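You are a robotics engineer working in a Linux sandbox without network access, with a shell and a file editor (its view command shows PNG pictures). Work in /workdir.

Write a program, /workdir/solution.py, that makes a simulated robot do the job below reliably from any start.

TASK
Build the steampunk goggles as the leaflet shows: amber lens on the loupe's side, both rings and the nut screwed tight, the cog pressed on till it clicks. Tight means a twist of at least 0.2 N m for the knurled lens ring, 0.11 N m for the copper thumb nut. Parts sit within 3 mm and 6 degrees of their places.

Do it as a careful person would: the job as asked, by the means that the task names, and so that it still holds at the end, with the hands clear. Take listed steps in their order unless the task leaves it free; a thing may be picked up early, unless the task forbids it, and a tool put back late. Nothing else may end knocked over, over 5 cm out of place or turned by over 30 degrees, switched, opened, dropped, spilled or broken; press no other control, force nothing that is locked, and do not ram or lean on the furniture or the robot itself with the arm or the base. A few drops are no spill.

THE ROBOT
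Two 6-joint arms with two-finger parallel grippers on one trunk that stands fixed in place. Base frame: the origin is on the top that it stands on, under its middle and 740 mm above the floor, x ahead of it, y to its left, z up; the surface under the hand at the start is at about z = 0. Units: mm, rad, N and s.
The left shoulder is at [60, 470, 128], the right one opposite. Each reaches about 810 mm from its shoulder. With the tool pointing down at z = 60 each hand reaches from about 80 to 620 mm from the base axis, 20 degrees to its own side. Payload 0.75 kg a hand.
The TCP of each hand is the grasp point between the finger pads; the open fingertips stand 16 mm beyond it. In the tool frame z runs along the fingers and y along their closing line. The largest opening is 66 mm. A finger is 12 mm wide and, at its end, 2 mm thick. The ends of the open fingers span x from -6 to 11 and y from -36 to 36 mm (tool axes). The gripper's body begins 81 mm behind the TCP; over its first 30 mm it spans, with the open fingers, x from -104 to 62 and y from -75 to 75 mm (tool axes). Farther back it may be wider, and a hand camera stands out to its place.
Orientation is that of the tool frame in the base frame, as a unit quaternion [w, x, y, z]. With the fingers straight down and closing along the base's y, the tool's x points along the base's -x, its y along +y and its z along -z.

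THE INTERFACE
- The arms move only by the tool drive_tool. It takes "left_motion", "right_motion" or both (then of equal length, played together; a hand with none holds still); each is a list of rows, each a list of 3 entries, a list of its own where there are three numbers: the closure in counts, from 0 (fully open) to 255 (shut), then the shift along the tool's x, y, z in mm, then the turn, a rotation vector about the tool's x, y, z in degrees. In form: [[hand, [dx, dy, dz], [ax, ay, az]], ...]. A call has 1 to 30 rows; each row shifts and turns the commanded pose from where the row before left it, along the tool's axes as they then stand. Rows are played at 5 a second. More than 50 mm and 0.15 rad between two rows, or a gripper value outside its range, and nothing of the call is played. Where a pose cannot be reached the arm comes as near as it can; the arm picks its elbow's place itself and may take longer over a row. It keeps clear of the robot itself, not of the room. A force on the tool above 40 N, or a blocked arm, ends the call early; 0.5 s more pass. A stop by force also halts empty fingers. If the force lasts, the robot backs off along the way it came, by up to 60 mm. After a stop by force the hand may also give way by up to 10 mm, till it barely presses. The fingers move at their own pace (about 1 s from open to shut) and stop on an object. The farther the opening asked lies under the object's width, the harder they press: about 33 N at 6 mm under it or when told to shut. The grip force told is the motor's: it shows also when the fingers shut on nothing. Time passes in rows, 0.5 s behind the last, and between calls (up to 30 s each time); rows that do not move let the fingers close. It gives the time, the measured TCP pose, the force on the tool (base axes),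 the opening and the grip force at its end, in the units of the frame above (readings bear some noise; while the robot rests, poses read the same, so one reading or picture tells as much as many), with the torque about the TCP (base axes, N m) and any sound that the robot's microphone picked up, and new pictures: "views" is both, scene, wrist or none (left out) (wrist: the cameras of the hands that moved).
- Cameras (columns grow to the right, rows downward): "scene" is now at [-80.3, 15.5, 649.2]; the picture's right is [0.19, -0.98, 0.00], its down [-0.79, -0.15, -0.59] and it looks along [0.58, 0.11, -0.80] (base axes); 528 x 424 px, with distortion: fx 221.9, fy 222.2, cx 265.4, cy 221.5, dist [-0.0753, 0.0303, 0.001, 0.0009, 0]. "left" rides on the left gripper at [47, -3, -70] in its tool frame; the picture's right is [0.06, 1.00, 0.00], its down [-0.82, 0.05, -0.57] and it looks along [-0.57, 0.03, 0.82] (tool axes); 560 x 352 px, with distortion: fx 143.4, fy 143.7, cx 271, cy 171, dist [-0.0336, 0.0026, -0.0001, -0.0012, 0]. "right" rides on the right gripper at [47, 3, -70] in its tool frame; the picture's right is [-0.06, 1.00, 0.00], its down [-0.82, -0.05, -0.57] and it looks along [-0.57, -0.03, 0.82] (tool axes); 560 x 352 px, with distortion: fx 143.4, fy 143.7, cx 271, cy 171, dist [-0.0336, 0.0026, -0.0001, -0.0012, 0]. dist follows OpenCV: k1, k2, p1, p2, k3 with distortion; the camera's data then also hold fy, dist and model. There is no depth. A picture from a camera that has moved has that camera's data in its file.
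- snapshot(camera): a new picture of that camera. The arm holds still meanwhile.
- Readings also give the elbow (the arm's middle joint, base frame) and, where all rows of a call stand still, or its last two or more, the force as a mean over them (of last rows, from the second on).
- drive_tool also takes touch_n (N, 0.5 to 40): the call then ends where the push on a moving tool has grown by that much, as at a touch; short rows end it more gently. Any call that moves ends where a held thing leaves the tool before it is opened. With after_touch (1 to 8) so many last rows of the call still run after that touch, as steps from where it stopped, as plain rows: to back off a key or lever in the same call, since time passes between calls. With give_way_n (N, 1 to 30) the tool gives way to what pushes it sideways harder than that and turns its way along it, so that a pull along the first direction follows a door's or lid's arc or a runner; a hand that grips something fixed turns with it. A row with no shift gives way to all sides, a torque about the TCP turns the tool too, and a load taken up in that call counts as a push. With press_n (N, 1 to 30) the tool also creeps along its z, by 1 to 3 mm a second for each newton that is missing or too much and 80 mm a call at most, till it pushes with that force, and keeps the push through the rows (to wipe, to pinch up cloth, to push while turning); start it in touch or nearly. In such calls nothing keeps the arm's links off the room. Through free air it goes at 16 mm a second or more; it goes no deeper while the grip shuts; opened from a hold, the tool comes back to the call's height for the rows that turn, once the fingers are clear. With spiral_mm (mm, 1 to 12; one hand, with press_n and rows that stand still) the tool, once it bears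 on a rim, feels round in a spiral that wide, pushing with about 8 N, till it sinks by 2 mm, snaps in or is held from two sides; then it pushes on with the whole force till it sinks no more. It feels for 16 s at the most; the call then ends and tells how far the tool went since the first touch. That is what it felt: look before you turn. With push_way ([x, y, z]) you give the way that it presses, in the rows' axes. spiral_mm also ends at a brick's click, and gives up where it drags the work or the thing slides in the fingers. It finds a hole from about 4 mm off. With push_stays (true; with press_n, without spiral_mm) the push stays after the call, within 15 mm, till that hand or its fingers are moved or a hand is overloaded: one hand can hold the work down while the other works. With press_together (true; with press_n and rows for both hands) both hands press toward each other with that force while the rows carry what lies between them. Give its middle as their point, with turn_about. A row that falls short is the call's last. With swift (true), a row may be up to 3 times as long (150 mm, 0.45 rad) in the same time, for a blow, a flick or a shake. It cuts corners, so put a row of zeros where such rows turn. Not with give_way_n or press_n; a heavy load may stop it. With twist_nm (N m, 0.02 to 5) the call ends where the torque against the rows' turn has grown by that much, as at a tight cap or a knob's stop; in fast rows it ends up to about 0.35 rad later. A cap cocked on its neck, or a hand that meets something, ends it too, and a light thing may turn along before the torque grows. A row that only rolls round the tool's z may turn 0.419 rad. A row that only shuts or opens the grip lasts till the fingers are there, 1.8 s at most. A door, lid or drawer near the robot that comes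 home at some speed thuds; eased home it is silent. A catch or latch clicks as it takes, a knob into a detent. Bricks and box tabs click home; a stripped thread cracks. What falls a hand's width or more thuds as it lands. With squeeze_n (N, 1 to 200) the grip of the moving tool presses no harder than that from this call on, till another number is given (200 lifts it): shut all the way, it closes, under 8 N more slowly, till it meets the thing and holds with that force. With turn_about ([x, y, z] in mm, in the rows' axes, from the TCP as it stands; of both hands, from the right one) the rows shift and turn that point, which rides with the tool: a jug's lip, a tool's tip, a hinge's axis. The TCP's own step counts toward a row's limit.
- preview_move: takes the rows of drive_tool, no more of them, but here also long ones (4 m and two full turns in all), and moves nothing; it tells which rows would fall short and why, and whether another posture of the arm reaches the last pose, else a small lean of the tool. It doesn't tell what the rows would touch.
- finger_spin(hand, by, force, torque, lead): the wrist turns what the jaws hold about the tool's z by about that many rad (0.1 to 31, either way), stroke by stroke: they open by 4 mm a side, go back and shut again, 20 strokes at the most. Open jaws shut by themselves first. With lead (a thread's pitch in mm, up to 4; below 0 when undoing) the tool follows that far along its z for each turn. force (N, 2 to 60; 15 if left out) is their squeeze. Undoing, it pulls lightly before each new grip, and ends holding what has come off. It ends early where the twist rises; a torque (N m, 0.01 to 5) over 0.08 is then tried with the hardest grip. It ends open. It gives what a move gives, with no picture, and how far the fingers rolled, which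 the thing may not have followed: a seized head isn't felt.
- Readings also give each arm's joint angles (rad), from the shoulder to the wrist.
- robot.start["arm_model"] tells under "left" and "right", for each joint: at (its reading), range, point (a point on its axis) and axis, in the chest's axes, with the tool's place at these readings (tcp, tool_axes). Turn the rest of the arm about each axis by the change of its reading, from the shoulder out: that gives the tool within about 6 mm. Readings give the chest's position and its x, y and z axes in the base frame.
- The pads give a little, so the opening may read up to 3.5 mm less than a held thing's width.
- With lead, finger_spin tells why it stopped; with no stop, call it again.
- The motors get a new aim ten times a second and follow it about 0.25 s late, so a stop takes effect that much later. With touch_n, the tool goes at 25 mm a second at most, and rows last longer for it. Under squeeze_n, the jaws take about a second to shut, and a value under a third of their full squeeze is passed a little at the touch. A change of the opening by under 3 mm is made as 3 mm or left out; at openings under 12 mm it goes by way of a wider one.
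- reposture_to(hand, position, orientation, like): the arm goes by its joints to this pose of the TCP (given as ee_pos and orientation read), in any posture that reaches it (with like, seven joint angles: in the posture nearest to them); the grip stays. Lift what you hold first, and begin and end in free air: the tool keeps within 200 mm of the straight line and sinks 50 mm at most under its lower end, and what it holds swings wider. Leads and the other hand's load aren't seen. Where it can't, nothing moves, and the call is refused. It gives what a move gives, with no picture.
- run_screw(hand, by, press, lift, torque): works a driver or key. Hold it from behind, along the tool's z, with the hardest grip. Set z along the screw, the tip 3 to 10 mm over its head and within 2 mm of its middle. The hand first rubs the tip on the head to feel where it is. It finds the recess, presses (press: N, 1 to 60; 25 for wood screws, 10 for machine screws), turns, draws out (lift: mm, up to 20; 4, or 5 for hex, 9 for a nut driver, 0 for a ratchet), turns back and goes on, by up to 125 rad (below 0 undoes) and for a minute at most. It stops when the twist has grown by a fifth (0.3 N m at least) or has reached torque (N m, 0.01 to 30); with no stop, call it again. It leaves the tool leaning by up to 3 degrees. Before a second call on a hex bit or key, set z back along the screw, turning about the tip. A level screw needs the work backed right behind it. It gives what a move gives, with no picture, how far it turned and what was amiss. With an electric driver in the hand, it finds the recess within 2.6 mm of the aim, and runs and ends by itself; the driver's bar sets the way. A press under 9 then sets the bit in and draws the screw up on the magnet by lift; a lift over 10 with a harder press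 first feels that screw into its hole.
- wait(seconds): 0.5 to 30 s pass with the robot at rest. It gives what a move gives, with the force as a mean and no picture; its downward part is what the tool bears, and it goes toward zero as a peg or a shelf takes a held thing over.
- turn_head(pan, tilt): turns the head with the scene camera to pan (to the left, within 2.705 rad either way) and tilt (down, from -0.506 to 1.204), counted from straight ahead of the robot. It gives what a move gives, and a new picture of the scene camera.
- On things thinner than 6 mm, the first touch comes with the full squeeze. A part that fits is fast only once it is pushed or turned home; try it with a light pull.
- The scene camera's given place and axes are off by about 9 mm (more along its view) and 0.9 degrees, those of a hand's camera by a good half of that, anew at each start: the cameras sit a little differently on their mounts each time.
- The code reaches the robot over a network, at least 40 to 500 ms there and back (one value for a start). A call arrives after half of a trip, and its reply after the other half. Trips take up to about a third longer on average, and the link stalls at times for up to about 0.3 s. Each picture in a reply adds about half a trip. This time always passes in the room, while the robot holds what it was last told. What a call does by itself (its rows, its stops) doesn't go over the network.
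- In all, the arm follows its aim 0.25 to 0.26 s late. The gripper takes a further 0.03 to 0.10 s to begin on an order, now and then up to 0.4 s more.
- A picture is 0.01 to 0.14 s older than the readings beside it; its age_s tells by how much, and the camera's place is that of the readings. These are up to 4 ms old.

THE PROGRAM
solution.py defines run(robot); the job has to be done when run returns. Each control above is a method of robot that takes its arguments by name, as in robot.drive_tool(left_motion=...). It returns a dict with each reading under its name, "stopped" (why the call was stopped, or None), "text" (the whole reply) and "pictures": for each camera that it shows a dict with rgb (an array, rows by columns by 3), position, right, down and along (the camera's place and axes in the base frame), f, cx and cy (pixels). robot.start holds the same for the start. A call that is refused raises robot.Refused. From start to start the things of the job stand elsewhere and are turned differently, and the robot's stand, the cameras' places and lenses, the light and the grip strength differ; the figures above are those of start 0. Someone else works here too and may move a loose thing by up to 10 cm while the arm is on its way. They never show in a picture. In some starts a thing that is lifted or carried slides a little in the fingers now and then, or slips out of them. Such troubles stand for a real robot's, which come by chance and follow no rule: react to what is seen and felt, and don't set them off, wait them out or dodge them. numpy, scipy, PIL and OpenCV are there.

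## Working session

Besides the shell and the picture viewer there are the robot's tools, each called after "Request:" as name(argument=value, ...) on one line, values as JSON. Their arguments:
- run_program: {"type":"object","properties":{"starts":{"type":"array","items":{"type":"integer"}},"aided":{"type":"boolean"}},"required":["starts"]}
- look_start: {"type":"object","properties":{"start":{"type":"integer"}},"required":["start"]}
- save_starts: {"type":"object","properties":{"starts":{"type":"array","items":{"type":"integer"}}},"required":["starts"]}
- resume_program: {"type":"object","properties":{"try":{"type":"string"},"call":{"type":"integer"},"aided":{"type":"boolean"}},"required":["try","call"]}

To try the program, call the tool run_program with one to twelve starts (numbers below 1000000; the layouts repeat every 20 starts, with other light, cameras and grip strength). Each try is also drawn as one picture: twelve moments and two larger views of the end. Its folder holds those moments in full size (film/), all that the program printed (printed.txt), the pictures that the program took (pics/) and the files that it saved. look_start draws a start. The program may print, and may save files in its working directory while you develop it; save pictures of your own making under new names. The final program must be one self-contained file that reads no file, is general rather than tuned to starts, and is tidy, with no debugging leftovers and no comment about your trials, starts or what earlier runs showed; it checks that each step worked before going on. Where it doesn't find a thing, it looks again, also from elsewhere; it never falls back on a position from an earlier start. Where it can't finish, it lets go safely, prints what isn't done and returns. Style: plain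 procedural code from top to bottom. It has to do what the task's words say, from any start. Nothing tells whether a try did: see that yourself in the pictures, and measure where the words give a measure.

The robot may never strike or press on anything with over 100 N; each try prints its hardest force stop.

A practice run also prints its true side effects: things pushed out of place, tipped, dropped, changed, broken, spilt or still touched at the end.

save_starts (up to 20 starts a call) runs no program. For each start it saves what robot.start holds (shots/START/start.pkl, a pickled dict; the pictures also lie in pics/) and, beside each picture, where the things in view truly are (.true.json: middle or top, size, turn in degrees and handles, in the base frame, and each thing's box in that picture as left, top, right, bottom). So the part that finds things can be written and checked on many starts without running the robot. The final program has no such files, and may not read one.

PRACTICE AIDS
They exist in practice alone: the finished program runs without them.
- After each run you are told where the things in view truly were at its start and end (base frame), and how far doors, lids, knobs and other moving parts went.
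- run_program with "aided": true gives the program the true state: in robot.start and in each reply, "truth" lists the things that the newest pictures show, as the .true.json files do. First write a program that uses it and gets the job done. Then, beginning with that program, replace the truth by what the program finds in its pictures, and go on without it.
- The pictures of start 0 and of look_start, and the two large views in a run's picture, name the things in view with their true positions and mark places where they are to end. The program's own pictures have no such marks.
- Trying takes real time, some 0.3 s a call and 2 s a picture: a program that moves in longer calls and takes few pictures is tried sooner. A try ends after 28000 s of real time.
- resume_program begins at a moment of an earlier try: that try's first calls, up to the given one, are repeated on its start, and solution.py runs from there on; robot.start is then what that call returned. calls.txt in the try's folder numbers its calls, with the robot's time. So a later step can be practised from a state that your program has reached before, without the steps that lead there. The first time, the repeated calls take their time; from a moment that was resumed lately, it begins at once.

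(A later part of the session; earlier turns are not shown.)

```bash
cd /workdir && cat src/z_run.py src/f_room.py
```

```text
# ---------------------------------------------------------------- the job

JOB = (("fit", "amber lens"), ("fit", "green lens"), ("fit", "first ring"), ("fit", "second ring"), ("screw", "second ring"),
       ("screw", "first ring"), ("fit", "spacer"), ("fit", "loupe"), ("fit", "nut"), ("screw", "nut"), ("centre", "loupe"),
       ("fit", "cog"))


def undone():
    return [(action, S.parts[name]) for action, name in JOB
            if S.parts[name].fitted is None or (action != "fit" and not S.parts[name].fast)]


def search():
    """Looks over the whole table with all cameras, each time from somewhat other places."""
    S.tag = ''  # DEBUG
    views = [scene_view()]
    for hand in HANDS:
        grip(hand, OPEN)
        views += survey(hand, SURVEY_SHIFTS[S.surveys % len(SURVEY_SHIFTS)])
        park(hand)
    S.surveys += 1
    find_parts(views)
    S.sure = True
    say('FOUND', {p.name[:3]: p.pose if p.pose is None else (*p.pose[:3, 3].round().astype(int).tolist(), int(np.degrees(tilt(p.pose)))) for p in S.parts.values() if p.fitted is None})  # DEBUG


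def clear_hands():
    """Puts back what a hand still holds and takes both hands out of the way."""
    for hand in HANDS:
        arm = S.arm[hand]
        if arm.holding and opening(hand) > 2 * arm.holding.radius - 5:
            set_down(hand, arm.holding.pose)
        elif arm.pressing:
            release_frame(hand)
        elif tool(hand)[2, 3] < 110:
            let_go(hand, opening(hand) + 8)
        arm.holding = None
    for hand in HANDS:
        park(hand)


def work():
    """Does the next thing toward the first step that is not done."""
    action, part = undone()[0]
    if S.frame.pose is None or (part.pose is None and part.fitted is None):
        raise Trouble(f"the {'frame' if S.frame.pose is None else part.name} is not found")
    way = next_way(part)
    if way:
        (drag if way.hold is None else carry)(way)
    else:
        (fasten if action == "screw" else centre)(part)


def attempt(step):
    """Runs a step; where it does not work, the table has to be looked over again."""
    try:
        step()
        return True
    except (Trouble, S.robot.Refused, np.linalg.LinAlgError) as trouble:
        print(f"Trouble: {trouble}.")
        say('TROUBLE', trouble)  # DEBUG
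        S.sure, S.troubles = False, S.troubles + 1
        for arm in S.arm.values():
            arm.lead = FRICTION
        return False


def run(robot):
    begin(robot)
    S.parts = new_parts()
    S.frame, S.sure, S.troubles = S.parts["frame"], False, 0
    for _ in range(70):
        if not undone() or S.troubles > 12:
            break
        if S.sure:
            attempt(work)
        elif attempt(clear_hands):
            attempt(search)
    any(attempt(clear_hands) for _ in range(3))
    print("Not done: " + ", ".join(f"{action} the {part.name}" for action, part in undone()) if undone()
          else "The goggles are built.")
# ---------------------------------------------------------------- room for the hand, and the choice of a grasp

PINS = ((70, -180), (70, -240), (0, -190))  # on the board
LEAFLET_HALF, LEAFLET_DEPTH, LEAFLET_TOP = 210.0, 96.0, 265.0
BEST_SITE = (230.0, 22.0)  # where both arms reach the frame most easily
TOPPLED = 0.9  # a part that is tilted more has to be stood up
DRAG = 35.0  # how far a part is drawn that cannot be taken where it lies
BITE = 3.5  # how far the fingertips reach past the point where they hold a part
BODY = np.array([(x, y, z) for x, y, near in ((-104, 0, -90), (-104, 25, -90), (-104, -25, -90), (62, 22, -58), (62, -22, -58),
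                                              (30, 75, -81), (30, -75, -81), (-30, 75, -81), (-30, -75, -81), (0, 75, -60),
                                              (0, -75, -60), (-60, 0, -81), (62, 0, -58)) for z in (near, -125)])


def finger_points(width):
    return np.array([(x, side * (width / 2 + y), FINGERTIP - h) for side in (1, -1) for h in (0, 8, 16, 28, 42, 58)
                     for x in (-3.5 - 0.35 * h, 3, 9.5 + 0.2 * h) for y in (0, 2.5 + 0.42 * h)])


def columns(part, T):
    """Upright cylinders (x, y, radius, top) that cover a part at T."""
    if part.kind == "frame":
        pieces = [(x, y, outer, high) for x, y, outer, _, _, high in part.shape.tubes] + [(*PEG, 1.5, PEG_TOP)]
        pieces += [(0, y, 14, 6) for y in (-110, -92, -74, 74, 92, 110)] + [(8, 0, 13, 17), (18, -75, 11, BRACKET_TOP)]
    elif part.kind == "loupe":
        pieces = [(0, 0, 6.5, 8), (13, 0, 4, 6), (24, 0, 4, 6), (LOUPE_LENGTH, 0, 15, 8)]
    else:
        outer = 11 if part.kind == "cog" else part.radius
        return np.array([[*apply(T, [0, 0, z])[:2], outer, apply(T, [0, 0, z])[2] + outer * np.sin(lean(T))]
                         for z in (0, part.height)])
    return np.array([[*apply(T, [x, y, top])[:2], radius, apply(T, [x, y, top])[2]] for x, y, radius, top in pieces])


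def loose_parts():
    return [part for part in S.parts.values() if part.pose is not None and part.fitted is None]


def obstacles(*but):
    """Cylinders over the board's pins and all that lies about."""
    pins = [(*apply(S.board, [*pin, 0])[:2], 3, 21) for pin in PINS]
    return np.vstack([pins] + [columns(part, part.pose) for part in loose_parts() if not any(part is p for p in but)])


def off_things(points, things, upward=1.0):
    """Least distance from points to upright cylinders; distances upward count so many times."""
    beside = norm(points[:, None, :2] - things[:, :2], axis=2) - things[:, 2]
    return np.maximum(beside, upward * (points[:, 2:] - things[:, 3])).min()


def off_ground(points, upward=1.0):
    beside = (abs(apply(inv(S.board), points)[:, :2]) - BOARD_HALF).max(1)
    return min(upward * points[:, 2].min(), np.maximum(beside, upward * (points[:, 2] - BOARD_TOP)).min())


def off_fixtures(points):
    """Least distance from points to the leaflet, the camera's pole and the arms' feet."""
    x, y, z = abs(apply(inv(S.leaflet), points)).T
    return min(np.maximum(y - LEAFLET_HALF, x - LEAFLET_DEPTH * (1 - z / LEAFLET_TOP)).min() - 5,
               norm(points[:, :2], axis=1).min() - 50, norm(abs(points[:, :2]) - [60, 470], axis=1).min() - 95)


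def gap(these, those):
    """Least distance across between two sets of cylinders."""
    return (norm(these[:, None, :2] - those[:, :2], axis=2) - these[:, 2:3] - those[:, 2]).min()


def strain(hand, T, width, things):
    """How awkward it is to have the hand at T: 0 at best, infinite where it cannot be."""
    q = joints_for(hand, T)
    if not allowed(q):
        return np.inf
    body, fingers = apply(T, BODY), apply(T, finger_points(width))
    room = min(off_things(fingers, things, 3.0), off_ground(fingers, 3.0), off_things(body, things + [0, 0, 14, 5]),
               off_ground(body) - 5, off_fixtures(np.vstack([body, fingers])))
    if room < 1.5:
        return np.inf
    stretch = 0.3 * max(1.5 - q[2], 0) + 3 * max(0.85 - q[2], 0) + 15 * max(q[0] - JOINT_HIGH[0] + 0.04, 0)
    return 0.03 * max(9 - room, 0) ** 2 + 2 * lean(T) + stretch + 0.1 * q[5] ** 2 + max(abs(q[3]) - 0.6, 0)


def wide(part):
    """Opening with which the fingers go round a part."""
    return min(OPEN, 2 * part.radius + 16)


def grasp(point, spin, pitch=0.0, pad=2.0):
    """Tool pose, in a part's frame, that holds it at a point."""
    return shift(*point) @ turn(z=spin) @ turn(y=pitch) @ hand_down([0, 0, FINGERTIP - BITE]) @ shift(-pad)


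def tilt(T):
    return np.arccos(np.clip(T[2, 2], -1, 1))


def grasps(part, T):
    """Ways to take a part at T, each with what speaks against it. A toppled part has its y axis level."""
    if part.kind == "frame":
        taken = [p.seat[1, 3] for p in S.parts.values() if p.kind == "ring" and p.fitted is not None and not p.fast]
        return [(grasp([0, y, part.hold], spin + skew, pitch), abs(skew) + 2 * abs(pitch))
                for y in (CUP_Y, -CUP_Y) if y not in taken
                for spin in (np.pi / 2, -np.pi / 2) for skew in (-0.3, 0, 0.3) for pitch in (-0.25, 0, 0.25)]
    if tilt(T) > TOPPLED:
        return [(grasp([0, 0, part.hold + 1], spin, side * (pitch - tilt(T))), 0) for spin, side in ((0, 1), (np.pi, -1))
                for pitch in (0, 0.3, 0.5, 0.62, 0.72)]
    spins = np.radians(np.arange(0, 360, 15))
    if part.kind == "loupe":
        spins = spins[abs(np.cos(spins)) > 0.8]
    return [(grasp([0, 0, part.hold + 5 * abs(pitch)], spin, pitch), 2 * abs(pitch) + 6 * pitch ** 2) for spin in spins
            for pitch in (0, -0.2, 0.2, -0.4, 0.4, -0.6, 0.6)]


def route(hand, A, B, carried):
    """Poses through which the hand gets from A to B clear of the fixtures, turning on the way, first or last; or None."""
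    points = np.vstack([BODY, [0, 0, FINGERTIP], carried])

    def clear(a, b):
        qa, qb = joints_for(hand, a), joints_for(hand, b)
        between = [pose(true_pose(hand, qa + t * (qb - qa))[:3, :3], a[:3, 3] + t * (b[:3, 3] - a[:3, 3]))
                   for t in np.arange(1, 8) / 8]
        return all(allowed(joints_for(hand, T), 0.02) and off_fixtures(apply(T, points)) > 0 for T in between)
    middle = shift(*(A[:3, 3] + B[:3, 3]) / 2)
    for through in ([], [pose(A[:3, :3], B[:3, 3])], [pose(B[:3, :3], A[:3, 3])],
                    [middle @ pose(A[:3, :3]), middle @ pose(B[:3, :3])]):
        poses = [A] + through + [B]
        if all(reachable(hand, T) for T in through) and all(map(clear, poses, poses[1:])):
            return poses[1:]
    return None


def extent(part, held):
    """Points on a held part's rim, in the tool frame."""
    return apply(held, part.shape.edges[::7, :3])


def plan(part, targets):
    """The easiest way to take a part and bring it to one of the targets (pose, what speaks against it), or None."""
    things, best, lift = obstacles(part), SimpleNamespace(cost=np.inf), shift(z=45)
    ways = [(cost + strain(hand, part.pose @ hold, wide(part), things), hand, hold)
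            for hand in HANDS for hold, cost in grasps(part, part.pose)]
    for cost, hand, hold in sorted(ways, key=lambda way: way[0]):
        for target, more in targets:
            if cost + more < best.cost - 0.1:
                total = cost + more + strain(hand, target @ hold, 2 * part.radius + 6, things)
                if total < best.cost and route(hand, lift @ part.pose @ hold, lift @ target @ hold, extent(part, inv(hold))):
                    best = SimpleNamespace(cost=total, part=part, hand=hand, hold=hold, target=target, seat=None)
    return best if best.cost < np.inf else None


def spun(T, part):
    """All poses in which a part sits as at T."""
    return [T @ turn(z=spin) for spin in np.radians(np.arange(0, 360, 360 if part.kind == "loupe" else 20))]


def travel_height(a, b, offsets):
    """Height of the TCP at which points at offsets from it clear everything on the way from a to b."""
    things = obstacles(*(arm.holding for arm in S.arm.values()))
    span = (b - a)[:2]
    along = np.clip((things[:, :2] - a[:2]) @ span / max(span @ span, 1e-6), 0, 1)
    beside = norm(things[:, :2] - a[:2] - along[:, None] * span, axis=1) - things[:, 2]
    near = beside[:, None] < norm(offsets[:, :2], axis=1) + 30
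    floor = (30 if norm(span) > 60 else MAT_TOP) - offsets[:, 2].min()
    return (things[:, 3:] - offsets[:, 2])[near].max(initial=floor) + 16


# ---------------------------------------------------------------- where to work, and where to put things aside

def hands_for(part):
    """The hand on the side of a part's seat, and the other one."""
    return HANDS if part.seat[1, 3] > 0 else HANDS[::-1]


def on_strap(site, hand, height):
    """Pose of a hand that leans outward with its fingertips on the end of the frame's strap on its own side."""
    return (site @ shift(0, SIDE[hand] * 110, 3 + height) @ turn(x=-SIDE[hand] * 0.65) @ hand_down([0, 0, FINGERTIP])
            @ shift(-2.5))


def in_the_way(part, T, site):
    """Whether a part at T would hinder the frame at a site, or a hand that holds it down there."""
    own = columns(part, T)
    if gap(own, columns(S.frame, site)) < max(7, 20 - part.radius):
        return True
    points = np.vstack([apply(on_strap(site, hand, 0), np.vstack([BODY, finger_points(0)])) for hand in HANDS])
    return part.kind not in ("lens", "ring") and off_things(points, own) < 6


def hindrances(site):
    return [part for part in loose_parts() if part is not S.frame and in_the_way(part, part.pose, site)]


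def site_strain(site):
    """How awkward it is for both hands to work on the frame at a site."""
    pins, footprint = obstacles(*S.parts.values()), columns(S.frame, site)
    if gap(footprint, pins) < 6 or (abs(apply(inv(S.board), footprint[:, :3])[:, :2]) > BOARD_HALF - 15).any():
        return np.inf
    total = 2.0 * len(hindrances(site)) + 0.4 * np.ptp(ground(apply(site, [[20, 0, 0], [-20, 0, 0]])))
    total += (norm(site[:2, 3] - BEST_SITE) / 55) ** 2
    for hand, point in (("left", (0, CUP_Y)), ("left", (0, -CUP_Y)), ("right", (0, -CUP_Y)), ("right", POST), ("right", PEG)):
        total += strain(hand, hand_down(apply(site, [*point, 50]), -SIDE[hand]), 0, pins)
    return total + sum(strain(hand, on_strap(site, hand, 2), 0, pins) for hand in HANDS)


def sites():
    return [shift(x, y, ground(np.array([x, y]))) @ turn(z=yaw)
            for x in range(215, 295, 13) for y in range(-20, 61, 16) for yaw in (-0.25, 0, 0.25)]


def spots(part, tilts):
    """Free, level places for a part at the given tilts, from which the hand on its seat's side can take it on."""
    hand, things, found = hands_for(part)[0], obstacles(part), []
    size = 35 if part.kind == "loupe" else part.radius
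    for x in range(140, 420, 30):
        for y in range(-320, 321, 40):
            rim = circle(size + 6, 0, x, y)[:, :3]
            if np.ptp(ground(rim)) > 0 or gap(np.array([[x, y, size]]), things) < 25 or off_fixtures(rim) < 10:
                continue
            onward = None
            for yaw in np.arange(8) * np.pi / 4:
                T = [rested(part, shift(x, y) @ turn(z=yaw) @ turn(y=angle) @ shift(-part.middle, 0, -part.height / 2))
                     for angle in tilts]
                if onward is None or tilts[0] > TOPPLED or part.kind == "loupe":
                    holds = [grasp([0, 0, part.hold], spin, side * max(tilts[0] - 0.62, 0))
                             for spin, side in ((0, -1), (np.pi, 1))]
                    onward = np.inf if in_the_way(part, T[0], S.site) else min(
                        strain(hand, T[0] @ hold, wide(part), things) for hold in holds)
                remote = norm(np.subtract((x, y), S.site[:2, 3])) / 200 + 0.5 * (ground(rim)[0] == 0)
                found += [(target, onward + remote + 2 * abs(angle - tilts[0])) for target, angle in zip(T, tilts)]
    return sorted((spot for spot in found if spot[1] < np.inf), key=lambda spot: spot[1])


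def way_aside(part):
    """A way to a free place, at which a toppled part is stood up if that can be done at once."""
    if tilt(part.pose) <= TOPPLED:
        return plan(part, spots(part, [0]))
    return plan(part, spots(part, [0, 0.12, 0.22])) or plan(part, spots(part, [np.pi / 2, np.pi / 2 + 0.1]))


def workable(part):
    """Whether the hands reach what a part's step needs, with the frame where it is."""
    hand, helper = hands_for(part)
    things = obstacles(*S.parts.values())
    held = not part.pitch or strain(helper, on_strap(S.frame.pose, helper, 2), 0, things) < np.inf
    return held and strain(hand, hand_down(apply(S.frame.pose @ part.seat, [0, 0, 20]), -SIDE[hand]), 0, things) < 3


def way_to_site(part):
    """Chooses the work site. Gives a way to bring the frame there, or None if it may stay."""
    S.site = S.frame.pose
    stay = site_strain(S.site) - 1.5
    if stay < 2 or (workable(part) and any(other.fitted is not None for other in S.parts.values())):
        return None
    way = plan(S.frame, sorted((site for site in ((T, site_strain(T)) for T in sites()) if site[1] < stay),
                               key=lambda site: site[1]))
    if way:
        S.site = way.target
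    elif stay == np.inf and not workable(part):
        raise Trouble("the frame cannot be brought to where both hands reach it")
    return way


def way_to_seat(part):
    """A way to the part's seat if there is an easy one, else to a place from which there will be."""
    way = None
    if tilt(part.pose) < (0.2 if part.kind == "cog" else TOPPLED):
        way = plan(part, [(S.frame.pose @ shift(z=part.rest + 0.5) @ T, 0) for T in spun(part.seat, part)])
    if way is None or way.cost > 4:
        other = way_aside(part)
        if other and (way is None or other.cost + 0.5 < way.cost):
            return other
    if way:
        way.seat = shift(z=-part.rest - 0.5) @ inv(S.frame.pose) @ way.target
    return way


def way_to_drag(part):
    """A way to draw a part toward the middle of the board with shut fingertips."""
    things, own, ways = obstacles(part), columns(part, part.pose), []
    top = apply(part.pose, [LOUPE_LENGTH if part.kind == "loupe" else 0, 0, part.height])
    for bearing in np.radians(np.arange(0, 360, 30)):
        pull = shift(DRAG * np.cos(bearing), DRAG * np.sin(bearing))
        across, along = abs(apply(inv(S.board) @ pull, top)[:2])
        if gap(np.column_stack([apply(pull, own[:, :3])[:, :2], own[:, 2:]]), things) > 3:
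            for hand, yaw, pitch in product(HANDS, np.radians(np.arange(0, 360, 30)), (0, -0.3, 0.3, -0.6, 0.6)):
                T = shift(*top + pull[:3, 3] / 7) @ turn(z=yaw) @ turn(y=pitch) @ hand_down([0, 0, FINGERTIP]) @ shift(-2.5)
                cost = strain(hand, T, 0, things) + strain(hand, pull @ T, 0, things) + (across + max(along - 200, 0)) / 5
                ways.append(SimpleNamespace(cost=cost, part=part, hand=hand, hold=None, start=T, target=pull @ T))
    return min((way for way in ways if way.cost < np.inf), key=lambda way: way.cost, default=None)


def next_way(part):
    """The next thing to move so that a part gets onto the frame or can be fastened there; None if all is ready."""
    way = way_to_site(part)
    hindering = hindrances(S.site)
    if hindering:
        part, way = hindering[0], way_aside(hindering[0])
    elif way or part.fitted is not None:
        return way
    else:
        way = way_to_seat(part)
    neighbours = sorted((p for p in loose_parts() if p is not part and p is not S.frame),
                        key=lambda p: gap(columns(p, p.pose), columns(part, part.pose)))
    for neighbour in neighbours[:1]:
        if way is None and gap(columns(neighbour, neighbour.pose), columns(part, part.pose)) < 40:
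            way = way_aside(neighbour)
    way = way or way_to_drag(part)
    if way is None:
        raise Trouble(f"no hand can take the {part.name} where it lies")
    return way
```

```bash
cd /workdir && cat src/c_edges.py src/d_calib.py
```

```text
# ---------------------------------------------------------------- pictures and edges
# An edge sample is a row of nine numbers: a point, its tangent (the inside lies to the left), and the weights of
# red, green and blue by which the outside is brighter (zeros: any step in colour counts).

def project(view, points):
    """Pixels of points given in the camera's frame."""
    depth = np.maximum(points[..., 2], 1e-3)
    x, y = points[..., 0] / depth, points[..., 1] / depth
    k1, k2, p1, p2, k3 = view.distortion
    r = np.minimum(x * x + y * y, 9.0)
    radial = 1 + r * (k1 + r * (k2 + r * k3))
    return np.stack([view.fx * (x * radial + 2 * p1 * x * y + p2 * (r + 2 * x * x)) + view.cx,
                     view.fy * (y * radial + p1 * (r + 2 * y * y) + 2 * p2 * x * y) + view.cy], axis=-1)


def sample(image, pixels, method=cv2.INTER_LINEAR):
    grid = np.clip(pixels, -50, 2000).astype(np.float32)
    found = cv2.remap(image, grid.reshape(len(grid), -1, 2), None, method)
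    return found.reshape(pixels.shape[:-1] + image.shape[2:])


def slopes(rgb, blur):
    smooth = cv2.GaussianBlur(rgb, (0, 0), blur)
    return cv2.Scharr(smooth, -1, 1, 0) / 32, cv2.Scharr(smooth, -1, 0, 1) / 32


def make_view(picture, hand=None):
    u, _, vt = np.linalg.svd(np.column_stack([picture["right"], picture["down"], picture["along"]]))
    rgb = picture["rgb"].astype(np.float32)
    view = SimpleNamespace(rgb=rgb, fine=slopes(rgb, 0.6), coarse=slopes(rgb, 2.5), hand=hand,
                           fx=picture["f"], fy=picture.get("fy", picture["f"]), cx=picture["cx"], cy=picture["cy"],
                           distortion=picture.get("dist", np.zeros(5)), pose=pose(u @ vt, picture["position"]),
                           clear=np.pad(np.ones(np.array(rgb.shape[:2]) - 6, np.uint8), 3))
    if hand:
        view.q = backward(hand, view.pose @ inv(nominal_mount(hand)))
        view.opening = opening(hand)
        update_view(view)
    return view


def update_view(view):
    """Gives a hand's picture its calibrated pose and masks the fingers."""
    view.tool = true_pose(view.hand, view.q)
    view.pose = view.tool @ mount(view.hand)
    view.open = np.pad(np.ones(np.array(view.rgb.shape[:2]) - 6, np.uint8), 3)
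    view.clear = view.open.copy()
    for side in (1, -1):
        rim = (FINGER_RIM + [0, view.opening / 2, 0]) * [1, side, 1]
        pixels = project(view, apply(inv(mount(view.hand)), rim))
        edge = view.cx + 400 * side
        cover(view, np.vstack([[[edge, pixels[0, 1] - 10]], pixels, [[pixels[-1, 0], 400], [edge, 400]]]))
    view.clear[325:] = 0


def cover(view, polygon, margin=2):
    corners = [np.round(polygon).astype(np.int32)]
    cv2.fillPoly(view.clear, corners, 0)
    cv2.polylines(view.clear, corners, True, 0, 2 * margin + 1)


def snapshot(hand):
    reply = S.robot.snapshot(camera=hand)
    return make_view(reply["pictures"][hand], hand)


def straight(a, b, spacing=2.0, brighter=(0, 0, 0)):
    a, b = np.array(a, float), np.array(b, float)
    count = max(2, int(norm(b - a) / spacing))
    points = a + ((np.arange(count) + 0.5) / count)[:, None] * (b - a)
    return np.column_stack([points, np.tile(np.r_[unit(b - a), brighter], (count, 1))])


def circle(radius, z, x=0.0, y=0.0, brighter=(0, 0, 0)):
    count = int(12 + 1.8 * radius)
    a = np.arange(count) * 2 * np.pi / count
    return np.column_stack([x + radius * np.cos(a), y + radius * np.sin(a), np.full(count, z),
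                            -np.sin(a), np.cos(a), np.zeros(count), np.tile(brighter, (count, 1))])


def rectangle(half_x, half_y, z, spacing, brighter=(0, 0, 0)):
    corners = [(half_x, half_y, z), (-half_x, half_y, z), (-half_x, -half_y, z), (half_x, -half_y, z)]
    return np.vstack([straight(corners[k], corners[(k + 1) % 4], spacing, brighter) for k in range(4)])


def outline(shape, eye):
    """The edge samples of a shape that an eye in its frame can see. A tube with a bore below zero ends in a dome."""
    edges = [shape.edges]
    for x, y, radius, inner, low, high in shape.tubes:
        toward = eye[:2] - [x, y]
        if inner < 0:
            ray = unit(eye - [x, y, high])
            level = unit(np.cross(UP, ray))
            axes, arc = np.array([level, np.cross(ray, level), ray]), circle(radius, 0)
            arc = np.column_stack([arc[:, :3] @ axes + [x, y, high], arc[:, 3:6] @ axes, arc[:, 6:]])
            edges.append(arc[arc[:, 2] > high - 1])
        if high - low > 4.5 and norm(toward) > radius:
            for side in (1, -1):
                a = np.arctan2(toward[1], toward[0]) + side * np.arccos(radius / norm(toward))
                foot = [x + radius * np.cos(a), y + radius * np.sin(a)]
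                edges.append(straight(foot + [low], foot + [high], 1.5)[::side] * [1, 1, 1, side, side, side, 1, 1, 1])
    edges = np.vstack(edges)
    return edges[~hidden(shape.tubes, edges[:, :3], eye)]


def hidden(tubes, points, eye):
    """Which points lie behind one of the upright tubes (x, y, outer radius, inner radius, low, high)."""
    behind = np.zeros(len(points), bool)
    ray = eye - points
    rise = np.where(abs(ray[:, 2]) < 1e-6, 1e-6, ray[:, 2])
    for x, y, outer, inner, low, high in tubes:
        ends = np.sort([(low + 0.2 - points[:, 2]) / rise, (high - 0.2 - points[:, 2]) / rise], axis=0).clip(0, 1)
        start = points[:, :2] - [x, y]
        closest = np.clip(-(start * ray[:, :2]).sum(1) / (ray[:, :2] ** 2).sum(1), ends[0], ends[1])
        near, first, last = (norm(start + t[:, None] * ray[:, :2], axis=1) for t in (closest, ends[0], ends[1]))
        behind |= (ends[1] > ends[0]) & (near < outer - 0.25) & (np.maximum(first, last) > inner + 0.25)
    return behind


def in_picture(view, T, edges):
    """Pixels, outward normals and visibility of edge samples under one or many poses in the camera's frame."""
    turned = np.swapaxes(T[..., :3, :3], -1, -2)
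    points = edges[:, :3] @ turned + T[..., None, :3, 3]
    pixels = project(view, points)
    tangent = project(view, points + 0.05 * edges[:, 3:6] @ turned) - pixels
    tangent /= norm(tangent, axis=-1, keepdims=True) + 1e-12
    seen = (sample(view.clear, pixels, cv2.INTER_NEAREST) > 0) & (norm(points[..., :2], axis=-1) < 2.8 * points[..., 2])
    return pixels, tangent[..., ::-1] * [-1, 1], seen


def contrast(gradient, pixels, normals, brighter):
    """Steepness of the step in colour across the edges."""
    step = sample(gradient[0], pixels) * normals[..., :1] + sample(gradient[1], pixels) * normals[..., 1:]
    return np.where(brighter.any(axis=-1), (step * brighter).sum(-1).clip(0), norm(step, axis=-1))


def evidence(view, poses, edges, coarse, strong):
    """How well the picture bears out the edges under each of many poses in the camera's frame."""
    pixels, normals, seen = in_picture(view, poses, edges)
    steep = contrast(view.coarse if coarse else view.fine, pixels, normals, edges[:, 6:])
    return (seen * steep / (steep + strong * (0.35 if coarse else 1))).sum(-1) / (seen.sum(-1) + 0.15 * len(edges))


def match(view, T, edges, reach, strong):
    """Looks for the picture's edge along each sample's normal. Gives samples, pixels found, normals, weights."""
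    pixels, normals, seen = in_picture(view, T, edges)
    edges, pixels, normals = edges[seen], pixels[seen], normals[seen]
    if not len(edges):
        return edges, pixels, normals, np.zeros(0)
    offsets = np.arange(-reach - 1, reach + 1.1, 0.5)
    track = pixels[:, None] + offsets[:, None] * normals[:, None]
    steep = contrast(view.fine, track, normals[:, None], edges[:, None, 6:])
    steep = gaussian_filter1d(steep, 2.5 if reach > 5 else 0.8, axis=1)
    peak = np.pad((steep[:, 1:-1] > steep[:, :-2]) & (steep[:, 1:-1] >= steep[:, 2:]), ((0, 0), (1, 1)))
    merit = peak * sample(view.clear, track, cv2.INTER_NEAREST) * steep * np.exp(-(offsets / reach) ** 2)
    best, rows = merit.argmax(axis=1).clip(1, len(offsets) - 2), np.arange(len(edges))
    a, b, c = steep[rows, best - 1], steep[rows, best], steep[rows, best + 1]
    offset = offsets[best] + 0.5 * np.clip(0.5 * (a - c) / np.minimum(a - 2 * b + c, -1e-6), -1, 1)
    return edges, pixels + offset[:, None] * normals, normals, (merit.max(axis=1) > 0) * b * b / (b * b + strong ** 2)


def fit(views, shape, relative, covariance, start, reaches):
    """Refines x so that the shape, at the poses relative(x) in the views' camera frames, lies on their edges."""
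    x, prior = np.array(start, float), inv(covariance)
    for reach in reaches:
        matches = [match(view, T, outline(shape, inv(T)[:3, 3]), reach, shape.strong)
                   for view, T in zip(views, relative(x))]
        weight = np.concatenate([m[3] for m in matches])

        def distances(v):
            return np.concatenate([((project(view, apply(T, m[0][:, :3])) - m[1]) * m[2]).sum(1)
                                   for view, T, m in zip(views, relative(v), matches)])
        scale = max(0.15 * reach, 0.4)
        off, J = derivative(distances, x)
        for _ in range(4):
            w = weight / (1 + (off / scale) ** 2) / (2 * scale) ** 2
            information = J.T @ (w[:, None] * J)
            step = -np.linalg.solve(information + prior, J.T @ (w * off) + prior @ x)
            x, off = x + step, off + J @ step
    support = (weight / (1 + (off / 0.7) ** 4)).sum()
    return SimpleNamespace(x=x, information=information, support=support, quality=support / max(len(weight), 20),
                           surprise=x @ prior @ x)


def locate(views, shape, relative, covariance, guesses=200, refined=3):
    """Like fit, but from the best of many guesses that are drawn with the covariance."""
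    draws = S.random.multivariate_normal(np.zeros(len(covariance)), covariance, guesses)
    draws[0] = 0
    poses = np.array([relative(x) for x in draws])
    score, scatter = 0, 0
    for k, view in enumerate(views):
        edges = outline(shape, inv(poses[0, k])[:3, 3])
        pixels, _, seen = in_picture(view, poses[:20, k], edges)
        scatter = max(scatter, np.median(norm(pixels[1:] - pixels[0], axis=-1)[:, seen[0]]) if seen[0].any() else 0)
        score = score + evidence(view, poses[:, k], edges, scatter > shape.blurred_from, shape.strong)
    reaches = [r for r in (16, 10, 6, 4) if r < min(scatter, shape.widest_reach)] + [3, 2, 1.5, 1.5]
    starts = draws[np.argsort(-score)[:refined]]
    return max((fit(views, shape, relative, covariance, x, reaches) for x in starts),
               key=lambda found: found.quality - 0.002 * found.surprise)


def make_shape(edges, tubes=(), strong=15.0, blurred_from=6.0, widest_reach=5.0):
    return SimpleNamespace(edges=np.vstack(edges), tubes=list(tubes), strong=strong, blurred_from=blurred_from,
                           widest_reach=widest_reach)


# ---------------------------------------------------------------- calibration against the board

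BOARD_HALF, BOARD_TOP = np.array([100.0, 310.0]), 9.0
MAT_HALF, MAT_TOP = np.array([55.0, 130.0]), 10.0
BOARD = make_shape([rectangle(*BOARD_HALF, BOARD_TOP, 6, (-0.4, -1.6, -1.2)),
                    rectangle(*MAT_HALF, MAT_TOP, 3, (0.5, 0.4, 0.1))], strong=8, blurred_from=3, widest_reach=20)
# A finger's outline as its camera sees it, with y from the finger's inner face: from the back, over the tip, inward.
FINGER_RIM = np.array([[22, 26, -45], [15.3, 12.8, -15], [9, 0.1, 15], [-2.3, 0.2, 13], [-22.8, 5.9, -42], [-40, 8, -70]])
# Where a hand looks from: ahead of the board's middle, outward, up; yaw toward the middle, pitch, roll outward (degrees).
STATIONS = np.array([(40, 110, 150, 0, 0, 0), (70, 130, 150, 0, 25, 0), (70, 300, 150, 25, 25, 0), (80, 390, 140, 0, 8, 0),
                     (0, 300, 150, 0, -10, 0), (20, 270, 150, 80, 0, -10), (30, 130, 140, 80, 10, 12),
                     (20, 60, 135, 0, -14, -10), (40, 70, 130, -60, 0, -12), (40, 20, 120, 20, 8, -8)])
SURVEY_SHIFTS = ((0, 0, 0), (-15, 35, 0), (10, -25, 15), (-30, 60, -5))


def finger_shape(width):
    edges = []
    for side in (1, -1):
        back, tip, pad, root = (FINGER_RIM[1:5] + [0, width / 2, 0]) * [1, side, 1]
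        for a, b in ((back, tip), (pad, root)):
            edges.append(straight(*(a, b)[::side], 1.5, (0.4, 0.4, 0.2)))
    return make_shape(edges, strong=12, blurred_from=3, widest_reach=20)


def find_board(view, known):
    """Pose of the board, if not yet known, from the scene camera, whose picture is given a pose that agrees with it."""
    guesses = np.array([shift(x, y) @ turn(z=yaw) for x in range(110, 400, 10) for y in range(-180, 181, 10)
                        for yaw in np.radians(np.arange(-16, 17, 4))])
    score = np.concatenate([evidence(view, inv(view.pose) @ batch, BOARD.edges[::3], True, BOARD.strong)
                            for batch in np.array_split(guesses, 10)])
    spread = np.diag(np.array([15, 15, 20, 0.03, 0.03, 0.05]) ** 2)
    best = None
    for guess in guesses[np.argsort(-score)[:4]]:
        found = fit([view], BOARD, lambda x: [inv(view.pose) @ guess @ twist(x)], spread, np.zeros(6), (8, 6, 4, 3, 2, 2))
        if best is None or found.quality > best[0]:
            best = found.quality, guess @ twist(found.x)
    if best[0] < 0.35:
        return None
    eye, seen = view.pose[:3, 3], best[1]
    board = shift(*(eye + (seen[:3, 3] - eye) * eye[2] / (eye[2] - seen[2, 3]))) @ turn(z=heading(seen))
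    board = board if known is None else known
    view.pose = board @ inv(seen) @ view.pose
    return board


def predicted(hand, sighting, calibration):
    """The camera's pose under a calibration: in the base frame for a sighting of the board, else in the tool's."""
    if sighting.q is None:
        return mount(hand, calibration)
    return true_pose(hand, sighting.q, calibration) @ mount(hand, calibration)


def recalibrate(hand):
    arm = S.arm[hand]

    def misfit(z):
        return np.concatenate([s.scale @ untwist(inv(s.pose) @ predicted(hand, s, z * CALIBRATION_SPREAD))
                               for s in arm.sightings])
    z = arm.calibration / CALIBRATION_SPREAD
    off, J = derivative(misfit, z, 1e-4)
    for tolerance in (30, 10, 3, 3):
        w = np.repeat(1 / (1 + (off.reshape(-1, 6) ** 2).mean(1) / tolerance ** 2), 6)
        information = J.T @ (w[:, None] * J) + np.eye(len(z))
        z = z - np.linalg.solve(information, J.T @ (w * off) + z)
        off = misfit(z)
    arm.calibration = z * CALIBRATION_SPREAD
    arm.doubt = inv(information) * np.outer(CALIBRATION_SPREAD, CALIBRATION_SPREAD)
    arm.agreeing = sum(s.q is not None and e < 2.5 for s, e in zip(arm.sightings, np.sqrt((off.reshape(-1, 6) ** 2).mean(1))))


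def sight(view, fingers=False):
    """Measures where a hand's camera is, on the board or on the fingers, and improves the arm's calibration."""
    hand, arm = view.hand, S.arm[view.hand]
    sighting = SimpleNamespace(q=None if fingers else view.q)
    expected = predicted(hand, sighting, arm.calibration)
    _, J = derivative(lambda c: untwist(inv(expected) @ predicted(hand, sighting, c)), arm.calibration)
    floor = np.diag(np.array([0.3, 0.3, 0.3, 0.0015, 0.0015, 0.0015]) ** 2)
    update_view(view)
    if fingers:
        view.clear = view.open
    shape, place = (finger_shape(view.opening), np.eye(4)) if fingers else (BOARD, S.board)
    found = locate([view], shape, lambda x: [inv(expected @ twist(x)) @ place], 2 * J @ arm.doubt @ J.T + 9 * floor)
    good = found.quality > 0.5 and found.support > 50
    if good:
        sighting.pose = expected @ twist(found.x)
        noise = inv(found.information + 1e-6 * np.eye(6)) + floor
        sighting.scale = np.linalg.cholesky(inv(noise)).T
        arm.sightings.append(sighting)
        recalibrate(hand)
    update_view(view)
    return good


def calibrate(hand, views):
    """Calibrates an arm afresh, taking the pictures of a survey in other orders till they agree."""
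    arm, order = S.arm[hand], list(views)
    best = dict(vars(arm), agreeing=0)
    for _ in range(8):
        arm.calibration, arm.doubt, arm.sightings, arm.agreeing = np.zeros(18), np.diag(CALIBRATION_SPREAD ** 2), [], 0
        for view in views[:4]:
            sight(view, fingers=True)
        for view in [view for view in order if not sight(view)]:
            sight(view)
        say(' calibration', hand, arm.agreeing, len(views), arm.calibration[12:15])  # DEBUG
        if arm.agreeing > max(best["agreeing"], len(views) / 2):
            best = dict(vars(arm))
        if arm.agreeing >= len(views) - 1:
            break
        S.random.shuffle(order)
    vars(arm).update(best)
    if not arm.agreeing:
        raise Trouble(f"the {hand} hand's camera does not make out the board")


def new_arm(hand):
    return SimpleNamespace(aim=joints(hand), closure=0, calibration=np.zeros(18), lead=FRICTION, holding=None,
                           gripped=None, held=None, pressing=False, adrift=True)


def park(hand):
    """Takes a hand up and to its own side, out of the way of the other and of the scene camera."""
    here = tool(hand)
    if here[2, 3] < 110:
        move(hand, shift(z=120 - here[2, 3]) @ here)
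    move(hand, hand_down([270, 450 * SIDE[hand], 220]))
    if S.arm[hand].adrift:
        anchor(hand)


def scene_view():
    """A picture of the scene camera; the first one also finds the board, on which all else is measured."""
    for pan in (0.0, 0.2, -0.2):
        view = make_view(call("turn_head", pan=pan, tilt=1.1)["pictures"]["scene"])
        board = find_board(view, S.board)
        if board is not None:
            S.board = board
            return view
    raise Trouble("the board is not found")


def survey(hand, offset):
    """Pictures of the hand's half of the table from varied postures; they also calibrate the arm."""
    side, views = SIDE[hand], []
    for ahead, outward, height, yaw, pitch, roll in STATIONS + np.r_[offset, 0, 0, 0]:
        position = [max(S.board[0, 3], 190) + ahead, side * outward, height]
        leaning = turn(y=-np.radians(pitch)) @ turn(x=side * np.radians(roll))
        T = shift(*position) @ leaning @ hand_down([0, 0, 0], -side * np.radians(yaw))
        if reachable(hand, T):
            move(hand, T)
            views.append(snapshot(hand))
    calibrate(hand, views)
    for view in views:
        update_view(view)
    return views


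def begin(robot):
    S.robot, S.reply, S.random = robot, robot.start, np.random.default_rng(0)
    S.board, S.wood, S.heard, S.surveys = None, {}, "", 0
    S.arm = {hand: new_arm(hand) for hand in HANDS}
```

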